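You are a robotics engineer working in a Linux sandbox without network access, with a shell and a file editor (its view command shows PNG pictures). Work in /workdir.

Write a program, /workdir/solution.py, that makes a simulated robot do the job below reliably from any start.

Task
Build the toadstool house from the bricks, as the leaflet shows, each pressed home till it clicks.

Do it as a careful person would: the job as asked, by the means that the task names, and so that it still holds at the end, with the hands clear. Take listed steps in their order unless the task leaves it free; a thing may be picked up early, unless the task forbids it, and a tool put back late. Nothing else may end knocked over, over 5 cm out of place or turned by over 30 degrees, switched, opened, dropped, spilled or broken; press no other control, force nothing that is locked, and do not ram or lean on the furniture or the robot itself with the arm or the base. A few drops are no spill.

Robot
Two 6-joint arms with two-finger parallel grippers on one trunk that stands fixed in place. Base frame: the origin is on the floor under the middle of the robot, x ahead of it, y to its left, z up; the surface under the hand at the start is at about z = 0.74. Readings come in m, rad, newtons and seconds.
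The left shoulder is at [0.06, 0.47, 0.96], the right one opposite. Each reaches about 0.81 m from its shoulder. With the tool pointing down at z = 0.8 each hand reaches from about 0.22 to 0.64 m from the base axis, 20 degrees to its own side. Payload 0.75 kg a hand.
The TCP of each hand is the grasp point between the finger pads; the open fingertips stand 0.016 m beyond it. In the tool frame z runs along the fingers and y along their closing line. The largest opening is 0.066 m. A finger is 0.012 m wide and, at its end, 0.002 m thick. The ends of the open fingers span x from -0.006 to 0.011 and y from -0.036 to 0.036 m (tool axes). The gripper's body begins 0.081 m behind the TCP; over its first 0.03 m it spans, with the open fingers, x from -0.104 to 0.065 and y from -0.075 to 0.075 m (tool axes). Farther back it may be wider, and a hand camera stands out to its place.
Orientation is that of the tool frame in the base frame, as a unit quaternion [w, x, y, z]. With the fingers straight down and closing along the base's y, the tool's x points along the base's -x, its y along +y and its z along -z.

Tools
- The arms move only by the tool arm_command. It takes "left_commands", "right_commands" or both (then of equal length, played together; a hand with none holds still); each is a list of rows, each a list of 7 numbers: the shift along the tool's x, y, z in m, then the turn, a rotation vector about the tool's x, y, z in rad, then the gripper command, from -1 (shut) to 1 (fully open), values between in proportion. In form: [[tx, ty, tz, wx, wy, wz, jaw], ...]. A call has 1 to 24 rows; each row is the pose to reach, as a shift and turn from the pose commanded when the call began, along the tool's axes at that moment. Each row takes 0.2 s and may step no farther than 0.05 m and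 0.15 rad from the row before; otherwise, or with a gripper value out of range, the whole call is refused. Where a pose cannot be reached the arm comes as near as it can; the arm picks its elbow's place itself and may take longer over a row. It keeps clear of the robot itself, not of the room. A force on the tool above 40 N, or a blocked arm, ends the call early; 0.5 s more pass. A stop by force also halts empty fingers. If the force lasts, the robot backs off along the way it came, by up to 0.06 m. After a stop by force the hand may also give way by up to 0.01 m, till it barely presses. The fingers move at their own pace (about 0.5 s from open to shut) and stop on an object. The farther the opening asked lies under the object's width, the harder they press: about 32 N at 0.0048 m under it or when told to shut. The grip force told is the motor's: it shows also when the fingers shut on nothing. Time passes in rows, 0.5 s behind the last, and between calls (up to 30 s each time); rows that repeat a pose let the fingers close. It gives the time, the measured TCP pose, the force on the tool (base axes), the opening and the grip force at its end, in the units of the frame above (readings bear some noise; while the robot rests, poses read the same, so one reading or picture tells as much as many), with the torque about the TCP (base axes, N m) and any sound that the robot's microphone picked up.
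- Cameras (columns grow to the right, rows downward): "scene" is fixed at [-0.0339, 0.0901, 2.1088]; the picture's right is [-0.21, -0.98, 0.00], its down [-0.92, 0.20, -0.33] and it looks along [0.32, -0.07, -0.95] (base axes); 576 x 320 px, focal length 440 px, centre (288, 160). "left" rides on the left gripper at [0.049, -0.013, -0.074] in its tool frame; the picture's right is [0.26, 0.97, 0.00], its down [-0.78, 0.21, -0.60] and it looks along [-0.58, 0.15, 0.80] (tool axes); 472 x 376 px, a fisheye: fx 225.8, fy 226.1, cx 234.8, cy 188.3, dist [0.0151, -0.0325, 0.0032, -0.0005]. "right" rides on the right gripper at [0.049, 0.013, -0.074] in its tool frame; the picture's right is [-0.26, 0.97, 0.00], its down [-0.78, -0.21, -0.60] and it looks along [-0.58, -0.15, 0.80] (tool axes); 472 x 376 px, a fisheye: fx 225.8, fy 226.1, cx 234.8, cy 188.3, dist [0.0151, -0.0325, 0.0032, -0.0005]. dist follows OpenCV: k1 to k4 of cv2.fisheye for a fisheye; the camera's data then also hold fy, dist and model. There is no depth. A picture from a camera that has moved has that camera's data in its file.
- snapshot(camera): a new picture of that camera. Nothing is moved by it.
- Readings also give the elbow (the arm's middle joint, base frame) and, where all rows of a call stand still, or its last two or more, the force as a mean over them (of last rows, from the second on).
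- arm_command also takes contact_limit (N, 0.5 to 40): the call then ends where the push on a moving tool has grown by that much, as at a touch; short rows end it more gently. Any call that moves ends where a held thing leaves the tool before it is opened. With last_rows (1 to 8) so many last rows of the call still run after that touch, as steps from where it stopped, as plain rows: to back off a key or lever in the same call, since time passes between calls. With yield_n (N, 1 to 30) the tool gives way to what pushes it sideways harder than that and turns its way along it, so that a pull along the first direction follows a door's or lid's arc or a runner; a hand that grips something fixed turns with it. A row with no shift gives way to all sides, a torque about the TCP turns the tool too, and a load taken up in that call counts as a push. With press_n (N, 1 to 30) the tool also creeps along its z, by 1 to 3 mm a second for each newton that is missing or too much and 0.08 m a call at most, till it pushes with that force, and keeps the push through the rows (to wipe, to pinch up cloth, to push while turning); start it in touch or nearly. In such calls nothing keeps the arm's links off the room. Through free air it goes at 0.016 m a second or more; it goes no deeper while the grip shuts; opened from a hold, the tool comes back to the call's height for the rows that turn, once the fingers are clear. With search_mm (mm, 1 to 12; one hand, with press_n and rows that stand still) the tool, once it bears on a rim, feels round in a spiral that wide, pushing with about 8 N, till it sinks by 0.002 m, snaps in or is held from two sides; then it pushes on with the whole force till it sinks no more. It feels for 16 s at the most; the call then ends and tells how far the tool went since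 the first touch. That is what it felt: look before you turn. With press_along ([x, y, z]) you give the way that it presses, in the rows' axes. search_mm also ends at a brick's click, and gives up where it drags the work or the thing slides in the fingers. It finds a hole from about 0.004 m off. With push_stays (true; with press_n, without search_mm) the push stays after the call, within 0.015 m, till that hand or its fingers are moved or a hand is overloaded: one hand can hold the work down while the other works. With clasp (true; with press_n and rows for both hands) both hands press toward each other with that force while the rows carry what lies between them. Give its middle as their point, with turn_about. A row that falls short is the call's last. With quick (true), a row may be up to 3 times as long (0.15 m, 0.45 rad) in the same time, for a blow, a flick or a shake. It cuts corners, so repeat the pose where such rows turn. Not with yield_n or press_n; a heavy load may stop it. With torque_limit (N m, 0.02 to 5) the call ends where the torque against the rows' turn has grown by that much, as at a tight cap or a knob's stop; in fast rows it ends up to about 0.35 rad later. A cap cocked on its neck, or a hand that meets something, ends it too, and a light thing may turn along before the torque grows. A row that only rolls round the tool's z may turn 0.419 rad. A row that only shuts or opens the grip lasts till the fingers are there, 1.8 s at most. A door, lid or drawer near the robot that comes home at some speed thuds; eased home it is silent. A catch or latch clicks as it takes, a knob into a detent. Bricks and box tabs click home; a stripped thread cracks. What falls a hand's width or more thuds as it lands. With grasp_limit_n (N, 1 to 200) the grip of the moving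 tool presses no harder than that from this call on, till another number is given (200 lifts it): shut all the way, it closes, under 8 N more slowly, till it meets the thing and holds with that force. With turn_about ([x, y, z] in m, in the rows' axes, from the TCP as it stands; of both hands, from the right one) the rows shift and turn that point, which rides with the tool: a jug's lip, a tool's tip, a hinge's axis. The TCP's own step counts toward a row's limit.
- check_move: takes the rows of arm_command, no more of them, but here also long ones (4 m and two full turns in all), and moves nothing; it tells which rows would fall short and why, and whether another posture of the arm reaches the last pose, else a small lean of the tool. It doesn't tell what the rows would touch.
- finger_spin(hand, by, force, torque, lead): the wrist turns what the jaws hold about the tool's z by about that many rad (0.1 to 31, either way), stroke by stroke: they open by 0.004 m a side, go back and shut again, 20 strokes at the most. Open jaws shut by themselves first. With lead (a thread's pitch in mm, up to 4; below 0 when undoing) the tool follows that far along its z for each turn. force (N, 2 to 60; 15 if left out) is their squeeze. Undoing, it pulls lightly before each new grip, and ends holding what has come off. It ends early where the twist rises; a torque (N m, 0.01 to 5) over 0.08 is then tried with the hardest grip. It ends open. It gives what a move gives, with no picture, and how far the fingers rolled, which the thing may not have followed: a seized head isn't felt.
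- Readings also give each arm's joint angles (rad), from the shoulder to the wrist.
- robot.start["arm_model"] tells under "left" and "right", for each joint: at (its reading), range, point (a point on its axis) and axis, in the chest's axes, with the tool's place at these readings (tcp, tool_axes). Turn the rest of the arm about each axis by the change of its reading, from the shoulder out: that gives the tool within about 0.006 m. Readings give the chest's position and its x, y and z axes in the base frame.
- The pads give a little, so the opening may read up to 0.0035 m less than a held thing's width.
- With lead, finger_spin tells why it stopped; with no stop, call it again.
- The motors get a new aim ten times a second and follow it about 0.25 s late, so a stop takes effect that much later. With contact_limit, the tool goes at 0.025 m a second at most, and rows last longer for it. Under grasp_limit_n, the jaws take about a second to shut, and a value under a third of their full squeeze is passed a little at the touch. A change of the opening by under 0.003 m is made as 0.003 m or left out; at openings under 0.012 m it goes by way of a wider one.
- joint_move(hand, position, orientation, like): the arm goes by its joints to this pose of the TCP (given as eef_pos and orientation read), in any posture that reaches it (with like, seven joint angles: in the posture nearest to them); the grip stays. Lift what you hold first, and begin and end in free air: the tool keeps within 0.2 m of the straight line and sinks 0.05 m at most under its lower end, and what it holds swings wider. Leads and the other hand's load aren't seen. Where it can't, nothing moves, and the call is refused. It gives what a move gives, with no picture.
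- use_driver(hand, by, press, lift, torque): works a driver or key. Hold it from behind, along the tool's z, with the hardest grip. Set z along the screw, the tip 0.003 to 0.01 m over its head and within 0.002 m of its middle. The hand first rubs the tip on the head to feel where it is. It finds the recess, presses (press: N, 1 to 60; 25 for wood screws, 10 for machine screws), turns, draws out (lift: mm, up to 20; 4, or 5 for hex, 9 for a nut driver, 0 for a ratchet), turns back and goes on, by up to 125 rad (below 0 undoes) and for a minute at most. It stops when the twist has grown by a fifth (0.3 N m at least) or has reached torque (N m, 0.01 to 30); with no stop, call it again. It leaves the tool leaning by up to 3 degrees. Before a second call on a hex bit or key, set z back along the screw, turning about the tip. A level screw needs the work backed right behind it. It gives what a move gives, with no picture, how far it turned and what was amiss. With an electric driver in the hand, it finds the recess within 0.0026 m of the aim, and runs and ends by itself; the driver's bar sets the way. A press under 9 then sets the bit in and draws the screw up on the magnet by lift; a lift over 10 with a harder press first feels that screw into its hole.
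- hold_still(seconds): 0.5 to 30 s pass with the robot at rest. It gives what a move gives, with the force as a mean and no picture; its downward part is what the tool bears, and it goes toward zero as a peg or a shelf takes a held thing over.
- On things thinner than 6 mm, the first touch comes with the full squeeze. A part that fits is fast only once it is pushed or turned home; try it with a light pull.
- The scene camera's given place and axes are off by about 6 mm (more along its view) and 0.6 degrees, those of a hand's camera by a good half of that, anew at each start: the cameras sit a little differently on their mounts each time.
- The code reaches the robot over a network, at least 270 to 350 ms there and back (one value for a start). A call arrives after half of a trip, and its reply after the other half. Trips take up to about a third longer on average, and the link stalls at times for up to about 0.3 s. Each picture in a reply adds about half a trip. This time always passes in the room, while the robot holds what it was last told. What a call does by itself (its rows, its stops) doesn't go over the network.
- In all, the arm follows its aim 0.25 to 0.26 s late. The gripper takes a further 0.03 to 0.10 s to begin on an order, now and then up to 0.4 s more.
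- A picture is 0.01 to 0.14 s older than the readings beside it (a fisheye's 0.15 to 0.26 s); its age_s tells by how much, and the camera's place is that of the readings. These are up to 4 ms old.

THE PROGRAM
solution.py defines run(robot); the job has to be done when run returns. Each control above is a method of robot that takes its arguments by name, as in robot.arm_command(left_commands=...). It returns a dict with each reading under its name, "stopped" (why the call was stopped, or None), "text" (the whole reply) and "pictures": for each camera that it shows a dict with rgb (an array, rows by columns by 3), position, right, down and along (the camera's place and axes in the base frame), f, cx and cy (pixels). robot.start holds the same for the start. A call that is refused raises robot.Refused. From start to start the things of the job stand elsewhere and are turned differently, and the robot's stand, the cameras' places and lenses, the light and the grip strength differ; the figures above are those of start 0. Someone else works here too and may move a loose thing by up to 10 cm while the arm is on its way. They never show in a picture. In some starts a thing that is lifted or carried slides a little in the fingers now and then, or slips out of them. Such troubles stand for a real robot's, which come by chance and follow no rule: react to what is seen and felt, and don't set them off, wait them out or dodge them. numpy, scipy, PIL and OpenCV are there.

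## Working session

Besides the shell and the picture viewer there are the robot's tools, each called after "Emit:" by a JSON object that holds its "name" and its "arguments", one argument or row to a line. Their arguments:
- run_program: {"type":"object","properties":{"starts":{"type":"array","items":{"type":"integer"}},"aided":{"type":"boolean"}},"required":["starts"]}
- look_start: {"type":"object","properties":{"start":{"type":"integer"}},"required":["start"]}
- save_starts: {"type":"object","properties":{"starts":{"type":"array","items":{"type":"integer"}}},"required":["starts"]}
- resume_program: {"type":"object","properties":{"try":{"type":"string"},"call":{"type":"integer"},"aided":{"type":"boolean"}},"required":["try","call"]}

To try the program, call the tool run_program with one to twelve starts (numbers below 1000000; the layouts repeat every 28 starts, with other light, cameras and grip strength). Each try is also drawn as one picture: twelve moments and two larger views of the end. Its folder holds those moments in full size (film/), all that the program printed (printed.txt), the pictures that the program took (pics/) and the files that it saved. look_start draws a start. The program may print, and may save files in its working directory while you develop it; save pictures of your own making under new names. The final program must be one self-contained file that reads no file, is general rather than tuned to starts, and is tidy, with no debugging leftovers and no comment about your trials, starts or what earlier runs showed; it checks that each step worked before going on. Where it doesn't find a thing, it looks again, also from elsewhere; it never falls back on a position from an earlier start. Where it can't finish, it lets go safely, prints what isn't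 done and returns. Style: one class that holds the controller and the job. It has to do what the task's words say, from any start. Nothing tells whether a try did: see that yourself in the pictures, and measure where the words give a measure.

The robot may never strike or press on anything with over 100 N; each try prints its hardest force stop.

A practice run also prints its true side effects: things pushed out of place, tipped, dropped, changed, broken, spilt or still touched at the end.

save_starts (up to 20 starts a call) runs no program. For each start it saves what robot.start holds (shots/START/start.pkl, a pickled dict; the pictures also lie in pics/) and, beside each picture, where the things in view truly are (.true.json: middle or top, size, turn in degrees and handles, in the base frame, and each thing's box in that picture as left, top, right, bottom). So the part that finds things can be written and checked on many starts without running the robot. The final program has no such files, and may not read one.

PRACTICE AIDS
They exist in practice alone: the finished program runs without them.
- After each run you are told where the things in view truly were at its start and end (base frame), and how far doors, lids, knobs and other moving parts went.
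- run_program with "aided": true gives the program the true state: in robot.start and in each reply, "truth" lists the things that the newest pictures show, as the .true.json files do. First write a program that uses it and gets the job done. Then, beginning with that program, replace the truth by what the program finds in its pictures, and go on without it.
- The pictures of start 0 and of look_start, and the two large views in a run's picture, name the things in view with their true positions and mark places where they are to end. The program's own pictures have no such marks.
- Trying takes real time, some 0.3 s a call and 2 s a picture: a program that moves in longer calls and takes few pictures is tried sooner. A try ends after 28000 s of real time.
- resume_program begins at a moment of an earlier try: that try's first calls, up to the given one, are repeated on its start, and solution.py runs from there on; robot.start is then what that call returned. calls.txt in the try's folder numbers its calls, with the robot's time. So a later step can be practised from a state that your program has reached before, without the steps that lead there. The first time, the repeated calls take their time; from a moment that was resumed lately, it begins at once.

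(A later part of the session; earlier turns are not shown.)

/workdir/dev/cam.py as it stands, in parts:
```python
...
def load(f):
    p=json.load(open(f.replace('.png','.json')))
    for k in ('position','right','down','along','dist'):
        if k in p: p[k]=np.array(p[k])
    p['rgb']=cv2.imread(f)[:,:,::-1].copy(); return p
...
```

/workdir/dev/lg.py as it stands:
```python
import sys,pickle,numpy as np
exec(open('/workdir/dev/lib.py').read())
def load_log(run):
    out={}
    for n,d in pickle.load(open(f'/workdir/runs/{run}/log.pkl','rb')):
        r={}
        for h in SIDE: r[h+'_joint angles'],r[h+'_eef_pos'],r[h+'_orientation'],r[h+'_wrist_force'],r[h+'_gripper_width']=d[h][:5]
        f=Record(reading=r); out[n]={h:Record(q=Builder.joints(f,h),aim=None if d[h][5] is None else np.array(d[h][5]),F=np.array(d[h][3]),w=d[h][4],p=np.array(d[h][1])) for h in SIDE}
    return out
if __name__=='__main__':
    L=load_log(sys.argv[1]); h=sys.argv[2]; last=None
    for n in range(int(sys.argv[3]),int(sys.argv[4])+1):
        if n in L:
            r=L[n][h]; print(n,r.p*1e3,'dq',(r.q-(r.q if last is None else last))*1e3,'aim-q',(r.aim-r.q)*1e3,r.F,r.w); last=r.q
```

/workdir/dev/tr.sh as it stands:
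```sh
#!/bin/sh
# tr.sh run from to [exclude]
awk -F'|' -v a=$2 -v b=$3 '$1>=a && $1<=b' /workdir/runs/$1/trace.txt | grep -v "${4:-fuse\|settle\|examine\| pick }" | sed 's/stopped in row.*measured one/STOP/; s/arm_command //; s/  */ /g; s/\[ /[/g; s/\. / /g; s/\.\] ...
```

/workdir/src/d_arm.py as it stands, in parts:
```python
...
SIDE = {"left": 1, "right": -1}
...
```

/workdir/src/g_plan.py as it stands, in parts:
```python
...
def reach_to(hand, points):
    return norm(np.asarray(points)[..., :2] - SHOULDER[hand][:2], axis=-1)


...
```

```bash
cd /workdir; cat >> dev/tries.py <<'E'
if sys.argv[1]=='late':
    print(' | '.join('%s:%s %s'%(r['run'][9:],r['step'].split()[0],str(r['z'][:r['click']+1]).replace(', ',' ')) for r in R if r['click'] is not None and r['click']>=2 and r['z'][1]>1.2))
    print('first',np.percentile([r['z'][0] for r in R if r['click'] is not None],[0,5,25,50,75,95,100]),'at click',np.percentile([r['z'][min(r['click'],len(r['z'])-1)] for r in R if r['click'] is not None],[0,5,25,50,75,95,98,100]))
E
python dev/tries.py late 016; python dev/s1.py 016
```

```text
[(0.3, 36, 35), (0.5, 47, 41), (0.7, 41, 37), (0.9, 15, 11), (1.2, 23, 12), (1.6, 7, 2), (9, 31, 4)]
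first try ok 0.79 settles [ 2 17 34 28 28 18 12  7 54] stops 9 thumbs 13 thumb clicks 2
0:6 [3.0 2.2 0.1 -0.5] | 0:7 [3.4 2.6 0.2] | 0:10 [8.4 3.7 0.7 -0.3] | 0:15 [3.7 3.2 1.3 0.6] | 11:6 [3.4 2.5 0.2 -0.2] | 11:7 [3.3 2.0 -0.1] | 11:12 [4.7 4.1 -0.2] | 11:15 [3.4 2.8 -0.1] | 12:6 [3.1 1.6 -0.4] | 12:7 [2.8 2.3 -0.3 -0.4 -0.5] | 12:15 [3.6 2.9 -0.1] | 18:6 [2.5 2.3 -0.2 -0.3 -0.7] | 18:15 [3.4 3.1 0.3] | 2:3 [3.8 3.6 3.4 3.3 3.3 3.3] | 2:6 [3.1 1.3 -0.3] | 2:15 [3.3 2.9 2.3 -0.2] | 21:7 [2.8 1.6 -0.4 -0.4 -0.6] | 21:13 [8.9 3.8 -0.0 -0.5] | 21:15 [3.5 2.7 2.5 -0.2] | 26:5 [4.3 2.9 2.9 2.8 -0.8] | 26:6 [2.7 2.6 0.1 -0.0] | 26:7 [3.1 2.7 -0.0] | 26:9 [17.8 17.8 16.9] | 3:6 [2.8 2.0 -0.9] | 3:7 [3.1 1.5 -0.5] | 3:8 [4.0 3.4 -2.5] | 3:11 [3.2 2.4 -1.6] | 7:5 [4.8 4.7 4.8] | 7:6 [2.9 2.6 -0.1] | 7:15 [3.7 3.3 0.7]
first [ 0.9  1.8  2.4  2.8  3.1  4.  17.8] at click [-2.5 -1.6 -0.8 -0.4 -0.1  0.6  3.4 16.9]
joint 4
 -40..-20 n=  7 dq pct [-23.8 -18.6  -7.1  -3.8  -0.6]  rest [-20.8 -18.4 -14.5 -11.8  -5.1]
 -20..-15 n=  7 dq pct [-22.7  -9.7  -8.6  -4.5  -0.8]  rest [-16.9 -13.2  -9.4  -6.8   7.1]
 -15..-12 n= 10 dq pct [-12.9  -9.4  -6.2  -4.5   2.6]  rest [-15.7  -9.1  -7.2  -3.5  -0.7]
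 -12..-10 n=  8 dq pct [-12.3  -6.6  -4.2  -3.2  -1.1]  rest [-10.2  -8.2  -6.3  -4.    1. ]
 -10.. -8 n= 18 dq pct [-6.9 -4.4 -1.3 -0.   1.1]  rest [-10.4  -8.6  -8.   -4.4  -1.9]
  -8.. -6 n= 30 dq pct [-8.4 -2.3 -0.8 -0.2  0.2]  rest [-7.7 -6.9 -6.3 -4.1  0.8]
  -6.. -4 n= 73 dq pct [-5.  -2.7 -1.6 -0.   0.3]  rest [-5.7 -4.7 -3.4 -2.3 -0.1]
  -4.. -2 n= 66 dq pct [-4.  -1.8 -0.2  0.   0.8]  rest [-4.1 -3.3 -2.5 -1.   0.9]
   0..  1 n=335 dq pct [-1.7 -0.2  0.   0.3  2.5]  rest [-2.3 -0.   0.2  0.4  2. ]
   2..  3 n= 10 dq pct [-0.1 -0.1  0.1  2.4  3.8]  rest [-1.   0.4  2.7  2.8  2.9]
   3..  4 n= 26 dq pct [-0.1  0.   0.6  2.2  4. ]  rest [-0.6  1.4  2.7  3.4  3.6]
   4..  5 n= 22 dq pct [-0.2  0.1  1.3  3.1  5.5]  rest [-0.6  1.7  3.2  4.4  5. ]
   5..  6 n= 24 dq pct [-0.2  0.   1.2  3.5  5. ]  rest [0.3 2.  4.6 5.4 5.8]
   6..  8 n= 27 dq pct [-1.  -0.   2.1  4.9  8.2]  rest [-1.2  2.1  4.7  7.   8.3]
   8.. 10 n= 16 dq pct [-1.8 -0.2  3.4  8.5 13.7]  rest [-4.6  0.6  5.4  9.2 10.6]
  10.. 12 n= 10 dq pct [ 0.2  2.5  7.3 10.1 12. ]  rest [-0.7  1.   3.6  8.5 10.3]
  12.. 15 n=  4 dq pct [ 2.   2.1  2.2  6.3 15.7]  rest [-2.4  6.6 10.6 11.1 11.9]
  15.. 20 n=  4 dq pct [ 8.4 13.6 17.4 19.5 20.7]  rest [-3.3 -2.4 -0.5  3.2  8.4]
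  20.. 40 n=  9 dq pct [ 1.   2.7 15.1 20.8 26.8]  rest [-0.1  4.1 10.7 26.  28.9]
joint 5
 -20..-15 n= 33 dq pct [-16.7 -10.7  -8.5  -5.9  -2.4]  rest [-13.2 -10.   -7.2  -5.7  -0. ]
 -15..-12 n= 62 dq pct [-15.5 -12.   -8.9  -5.3  -1.8]  rest [-10.3  -7.8  -4.6  -1.1   2. ]
 -12..-10 n= 79 dq pct [-10.5  -7.8  -5.1  -2.3   0.3]  rest [-10.7  -8.5  -5.8  -3.3  -0.4]
 -10.. -8 n= 87 dq pct [-10.6  -5.5  -1.9  -0.1   1.3]  rest [-10.1  -8.5  -7.   -3.7   1. ]
  -4.. -2 n=132 dq pct [-5.  -1.8 -0.2  0.2  2.5]  rest [-4.9 -2.5 -2.2 -0.6  2.6]
   3..  4 n= 24 dq pct [-1.5  0.1  0.3  3.3  7.5]  rest [-3.9  0.6  3.3  3.5  5.1]
   4..  5 n= 46 dq pct [-2.3 -0.2  0.2  3.5  7.7]  rest [-3.1  0.9  4.4  4.8  6.5]
   5..  6 n= 42 dq pct [-0.6 -0.1  0.2  3.5  8.7]  rest [-3.3  2.1  5.1  5.6  6.3]
   6..  8 n=108 dq pct [-1.5 -0.1  0.1  3.3  8.3]  rest [-1.2  2.9  6.3  7.5  8.3]
   8.. 10 n= 67 dq pct [-1.2 -0.   0.4  5.3 10.6]  rest [-1.3  3.8  8.1  8.9 10.4]
  10.. 12 n= 20 dq pct [ 0.   0.3  1.8  8.1 16.5]  rest [-5.   2.4  8.6 10.4 11.2]
lower dq [[-0.4  0.3 -5.4 -3.3 -6.8 -1.6]
 [-0.1  2.8 -1.3 -0.2 -4.2 -0.1]
 [ 0.1  4.9 -0.1  0.  -2.4  0. ]
 [ 0.2  7.5  1.1  0.5 -0.5  0.1]
 [ 0.7 12.9  3.3  2.1  2.9  2.5]]
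```

```bash
cd /workdir; cat runs/01[56]_*/trace.txt | grep '\*\*' | sed 's/.*\*\* //; s/stopped in row.*measured one/STOP/' | sort | uniq -c; for r in runs/016_* runs/015_*; do echo -n "$r: "; grep '\*\*\|STEP' $r/trace.txt | grep -v 'one None' | awk '/STEP/{printf " %s",$3} /click/{printf "c"} /pop/{printf "P"} /thud/{printf "T"} END{print ""}'; done; grep -h ' seat ' runs/016*/trace.txt | sed 's/.*match //; s/ col.*//' | sort -n | head -20 | tr '\n' ' '; grep -h ' seat ' runs/016*/trace.txt | sed 's/.*\[//; s/\].*match//; s/col.*//' | awk '{print $3,$7}' | sort -n | tail -22 | tr '\n' ';'
```

```text
    230 arm_command None click
      1 arm_command None click, pop, pop
      4 arm_command None pop
      1 arm_command None pop, click
      1 arm_command None pop, pop
     22 arm_command STOP None
      4 arm_command STOP click
      1 arm_command STOP click, pop, click, pop, pop, click, click
      1 arm_command STOP click, pop, pop
runs/016_start0:  1c 2c 3c 4c 5c 6c 7c 8c 9c 10c 11c 12c 13c 14c 15c 16c 17c
runs/016_start11:  1 1c 2c 3c 4c 5c 6c 7c 8ccP 9c 10c 11c 12c 13c 14c 15c 16c 17c
runs/016_start12:  1c 2c 3c 4c 5c 6c 7c 8c 9c 10c 11c 12c 13c 14c 15c 16c 17c
runs/016_start18:  1c 2c 3c 4c 5c 6c 7c 8c 9c 10c 11c 12c 13c 14c 15c 16c 17c
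runs/016_start2:  1c 2c 3c 4c 5c 6c 7c 8c 9c 10c 11c 12c 13c 14c 15c 16c 17
runs/016_start21:  1c 2c 3c 4c 5c 6c 7c 8c 9c 10c 11c 12cP 13 13cPcc 14c 15c 16c 17c
runs/016_start24:  1 1 1 1 1 1
runs/016_start26:  1c 2c 3c 4c 5c 6c 7c 8c 9Pc 9 9 9 9 9
runs/016_start3:  1c 2c 3c 4c 5c 6c 7c 8c 9 9c 10c 11c 12c 13c 14c 15c 16c 17c
runs/016_start7:  1c 2c 3c 4c 5c 6c 7c 8c 9c 10c 11c 12c 13c 14c 15c 16c 17c
runs/015_start1:  1c 2c 3 3c 4c 5c 6c 7c 8c 9c 10c 11c 12c 13c 14c 15c 16c 17 17c
runs/015_start11:  1c 2cc 3c 4c 5c 6c 7c 8c 9c 10c 11c 12cP
runs/015_start12:  1c 2c 3c 4c 5c 6c 7c 8c 9c 10c 11c 12c 13cP
runs/015_start20:  1c 2c 3c 4c 5c 6c 7c 8c 9c 10c 11c 12c 13c 14c 15cP 16cc 17cPc
runs/015_start22:  1c 2c 3c 4c 5c 6c 7c 8c 9c 10c 11c 12c 13c 14c 15c 16c 17c
runs/015_start24:  1cP 2c 3cc 4c 5c 6c 7c 8 8 8 8
runs/015_start3:  1 1 1 1
runs/015_start7:  1c 2 2c 3c 4c 5 5 5 5
0.19 0.22 0.23 0.24 0.26 0.27 0.28 0.30 0.32 0.42 0.43 0.44 0.49 0.51 0.54 0.54 0.54 0.58 0.58 0.58 0.5 0.84;0.5 0.85;0.5 0.86;0.5 0.87;0.6 0.76;0.6 0.78;0.6 0.87;0.7 0.60;0.7 0.69;0.8 0.28;0.8 0.58;1. 0.43;1.2 0.19;1.3 0.80;2.1 0.44;2.4 0.54;2.5 0.54;2.8 0.30;3.4 0.32;4.2 0.22;4.2 0.23;4.4 0.24;
```

```bash
cd /workdir; for r in runs/016_start{11,21,26} runs/015_start{11,12,20,24}; do echo -n "$r: "; grep '\*\*\|STEP' $r/trace.txt | grep -v 'one None' | sed 's/stopped in row.*measured one/STOP/; s/arm_command None//; s/arm_command//; s/\*\*//; s/click/c/g; s/pop/P/g; s/, //g' | awk '/STEP/{printf " |%s:",$3; next} {printf " %s%s%s",$1,$2,$3} END{print ""}' | sed 's/|\([0-9]*\): [0-9]*|c |/|\1 |/g; s/|\([0-9]*\): [0-9]*|c |/|\1 |/g'; done; W=130 dev/tr.sh 016_start11 380 402 'fuse [^g]\|examine\|pick\|settle'
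```

```text
runs/016_start11:  |1: |1 |2 |3 |4 |5 |6: 315|STOPc |7 |8: 392|c 393|Pc |9 |10 |11 |12 |13 |14 |15 |16 |17: 620|c
runs/016_start21:  |1 |2 |3 |4 |5 |6 |7 |8 |9 |10 |11 |12: 631|c 633|P |13: |13: 746|c 749|P 750|c 764|c |14 |15: 811|STOPc |16 |17: 870|c
runs/016_start26:  |1 |2 |3 |4 |5 |6 |7 |8 |9: 425|PP 426|c |9: |9: |9: |9: |9:
runs/015_start11:  |1 |2: 103|c 105|c |3 |4 |5 |6 |7 |8 |9 |10 |11 |12: 478|STOPcPcPPcc
runs/015_start12:  |1 |2 |3 |4 |5 |6 |7 |8 |9 |10 |11 |12 |13: 545|STOPcPP
runs/015_start20:  |1 |2 |3 |4 |5 |6 |7 |8 |9 |10 |11 |12 |13 |14 |15: 626|cPP |16: 648|c 651|c |17: 668|c 669|P 670|c
runs/015_start24:  |1: 264|c 266|P |2 |3: 640|c 641|c |4 |5 |6 |7 |8: |8: |8: |8:
382| TRY 7 [4.7 -10.7 44.6 -4.7 -0.2 0 ] [-6.5, 4.4, 7.4]
383| press 13 [5.3 -12.1 43.8 -5.8 1.8 0.6] [9.7, -4.9, 19.7]
384| press 19 [4.3 -11.4 43.5 -7.1 2.8 1.6] [6.5, -1.9, 23.1]
387| held [0 -0 0 -0 -0 0] match 0.82 0.81 0.82 tilted by [0 -0 0.1 0.1 -0.1 -0.2]
387| fuse green base [0.1 -0.1 -0.1 -0 -0.2 -0.1] chi 1.1 match 0.71 col 0.88 n 783
391| TRY 7 [5 -0.7 30.6 -1.7 4.6 4.5] [-0.9, 1.1, 8.8]
392| ** None click
392| press 13 [0.4 4.4 1.7 -1 9.5 5.9] [5.3, -0.6, 14.7]
393| ** None pop, click
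397| fuse green base [-0.4 0.1 0.1 -0.1 -0 0.1] chi 0.2 match 0.68 col 0.86 n 1106
397| seat [-0 -0 0.3 0 -0 0 ] match 0.78 col 0.69 n 157
397| STEP 9 red 2x2 677.9 
```

```bash
cd /workdir; cat dev/lib.py; python - <<'E'
exec(open('dev/lib.py').read())
ALL=pickle.load(open('dev/layouts.pkl','rb'))
for st in range(28):
    r=sorted(((min(reach_to(h,t[2]) for h in SIDE),t[0][0]+t[1],t[2]) for t in ALL[st]),key=lambda e:-e[0])[:2]
    print(st,len(ALL[st]),' '.join('%s %.3f'%(e[1],e[0]) for e in r),end=' | ')
E
grep 'MAP\|BRING\|DRAG\|SITE' runs/016_start24/trace.txt | cut -c1-420 | head -5
```

```text
import os,glob,pickle,json,time,sys
open('/tmp/all_%d.py'%os.getpid(),'w').write(_s:=''.join(open(_f).read() for _f in sorted(glob.glob('/workdir/src/[a-z]_*.py')))); exec(compile(_s,'/tmp/all_%d.py'%os.getpid(),'exec'))
np.set_printoptions(precision=1,suppress=True,linewidth=200)
def overlay(view,items,z=2,box=None,text=''):
    im=cv2.resize(view.lens['rgb'][:,:,::-1],None,fx=z,fy=z,interpolation=cv2.INTER_CUBIC).copy()
    for it in items:
        parts,frame=it[:2]; others=it[2] if len(it)>2 else (); masked=it[3] if len(it)>3 else True
        e=visible_edges(view,parts,frame,others,masked)
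        if len(e)==0: continue
        P,uv,n=across(view,frame,e); off,tr=edge_offsets(view,uv,n,e[:,6],1.5)
        for q,o,t in zip(uv,off,tr):
            q=((q+0.5)*z-0.5).round().astype(int); cv2.circle(im,tuple(map(int,q)),1 if z>2 else 0,(255,255,0) if abs(o)<0.8 and t>0.3 else (255,0,255),-1)
    if box is not None: im=im[max(0,int(box[1]))*z:int(box[3])*z,max(0,int(box[0]))*z:int(box[2])*z].copy()
    if text: cv2.putText(im,text,(2,12),0,0.42,(0,0,0),3); cv2.putText(im,text,(2,12),0,0.42,(0,255,255),1)
    return im
def sheet(ims,f,cols=4):
    h=max(i.shape[0] for i in ims); w=max(i.shape[1] for i in ims); W=np.zeros((h*((len(ims)+cols-1)//cols),w*cols,3),np.uint8)
    for k,i in enumerate(ims): W[k//cols*h:k//cols*h+i.shape[0],k%cols*w:k%cols*w+i.shape[1]]=i
    cv2.imwrite(f,W)
def show(M): return str(M[:3,3]*1e3)+' '+str(np.degrees(turn_of(M)))
KIND={'base plate':'base','two-by-two brick':'2x2','two-by-four brick':'2x4','building plate':'flat','sloped':'slope','arch':'arch','round':'round','leaflet':'leaflet'}
def kind_of(t): return t['name'].split()[0],[v for k,v in KIND.items() if k in t['name']][0]
import zlib
from PIL import Image
def load_pic(path):
    d=json.load(open(path[:-4]+'.json')); d['rgb']=np.array(Image.open(path).convert('RGB')); return d
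def load_ck(run,call): return Record(**pickle.loads(zlib.decompress(open(f'/workdir/runs/{run}/ck_{call}.bin','rb').read())))
def pics_of(run):
    snaps=[int(l.split()[0]) for l in open(f'/workdir/runs/{run}/calls.txt') if 'snapshot' in l]
    pics=[p for p in sorted(glob.glob(f'/workdir/runs/{run}/pics/*.png'),key=lambda p:int(p.split('/')[-1].split('_')[0])) if not p.split('/')[-1].startswith('000_')]
    return dict(zip(snaps,pics))
def cks(run): return sorted(int(f.split('_')[-1][:-4]) for f in glob.glob(f'/workdir/runs/{run}/ck_*'))
0 16 y2x2 0.665 w2x2 0.656 | 1 16 y2x2 0.731 r2x2 0.602 | 2 16 w2x2 0.709 y2x2 0.638 | 3 16 gbase 0.634 r2x4 0.556 | 4 16 w2x2 0.677 warch 0.650 | 5 16 w2x2 0.689 r2x4 0.669 | 6 16 gbase 0.658 warch 0.630 | 7 16 rslope 0.709 w2x2 0.674 | 8 16 warch 0.659 w2x2 0.593 | 9 16 y2x2 0.647 r2x2 0.612 | 10 16 r2x4 0.661 w2x2 0.640 | 11 16 gbase 0.634 y2x2 0.570 | 12 16 y2x2 0.683 gbase 0.647 | 13 16 gbase 0.642 wslope 0.623 | 14 16 r2x2 0.686 w2x2 0.648 | 15 16 gbase 0.627 rslope 0.612 | 16 16 w2x2 0.652 y2x2 0.586 | 17 16 gbase 0.639 w2x2 0.637 | 18 16 r2x4 0.701 rflat 0.662 | 19 16 w2x2 0.658 rflat 0.624 | 20 16 r2x4 0.639 r2x4 0.599 | 21 16 gbase 0.668 r2x4 0.663 | 22 16 w2x2 0.670 gbase 0.630 | 23 16 gbase 0.608 r2x4 0.582 | 24 16 rslope 0.732 r2x2 0.691 | 25 16 warch 0.624 gbase 0.614 | 26 16 w2x2 0.682 rflat 0.663 | 27 17 w2x2 0.533 gbase 0.526 | 34| MAP [('w2x2', [590, -303]), ('r2x4', [512, -278]), ('rslope', [714, -129]), ('w2x2', [620, -62]), ('warch', [567, -184]), ('r2x2', [733, 337]), ('r2x2', [573, 400]), ('bround', [467, 369]), ('oround', [544, 278]), ('r2x4', [407, 227]), ('rslope', [479, 204]), ('rflat', [377, 6]), ('wslope', [416, 97]), ('y2x2', [672, 166]), ('w2x2', [401, -73]), ('y2x2', [469, -56]), ('rslope', [452, 24]), ('gbase',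 [561, 44])] m
36| SITE left [560.9  44.  740. ] [ 0.   0.  90.7] [500. 200. 740.] [  -0.    -0.  -121.5] 15.9 False
36| BRING red slope [479.1 203.8] left 0.0 0.0 [528. 352.] 0.42
56| BRING red slope [ 713.5 -128.8] drag
58| BRING red slope [ 713.5 -128.8] drag
```

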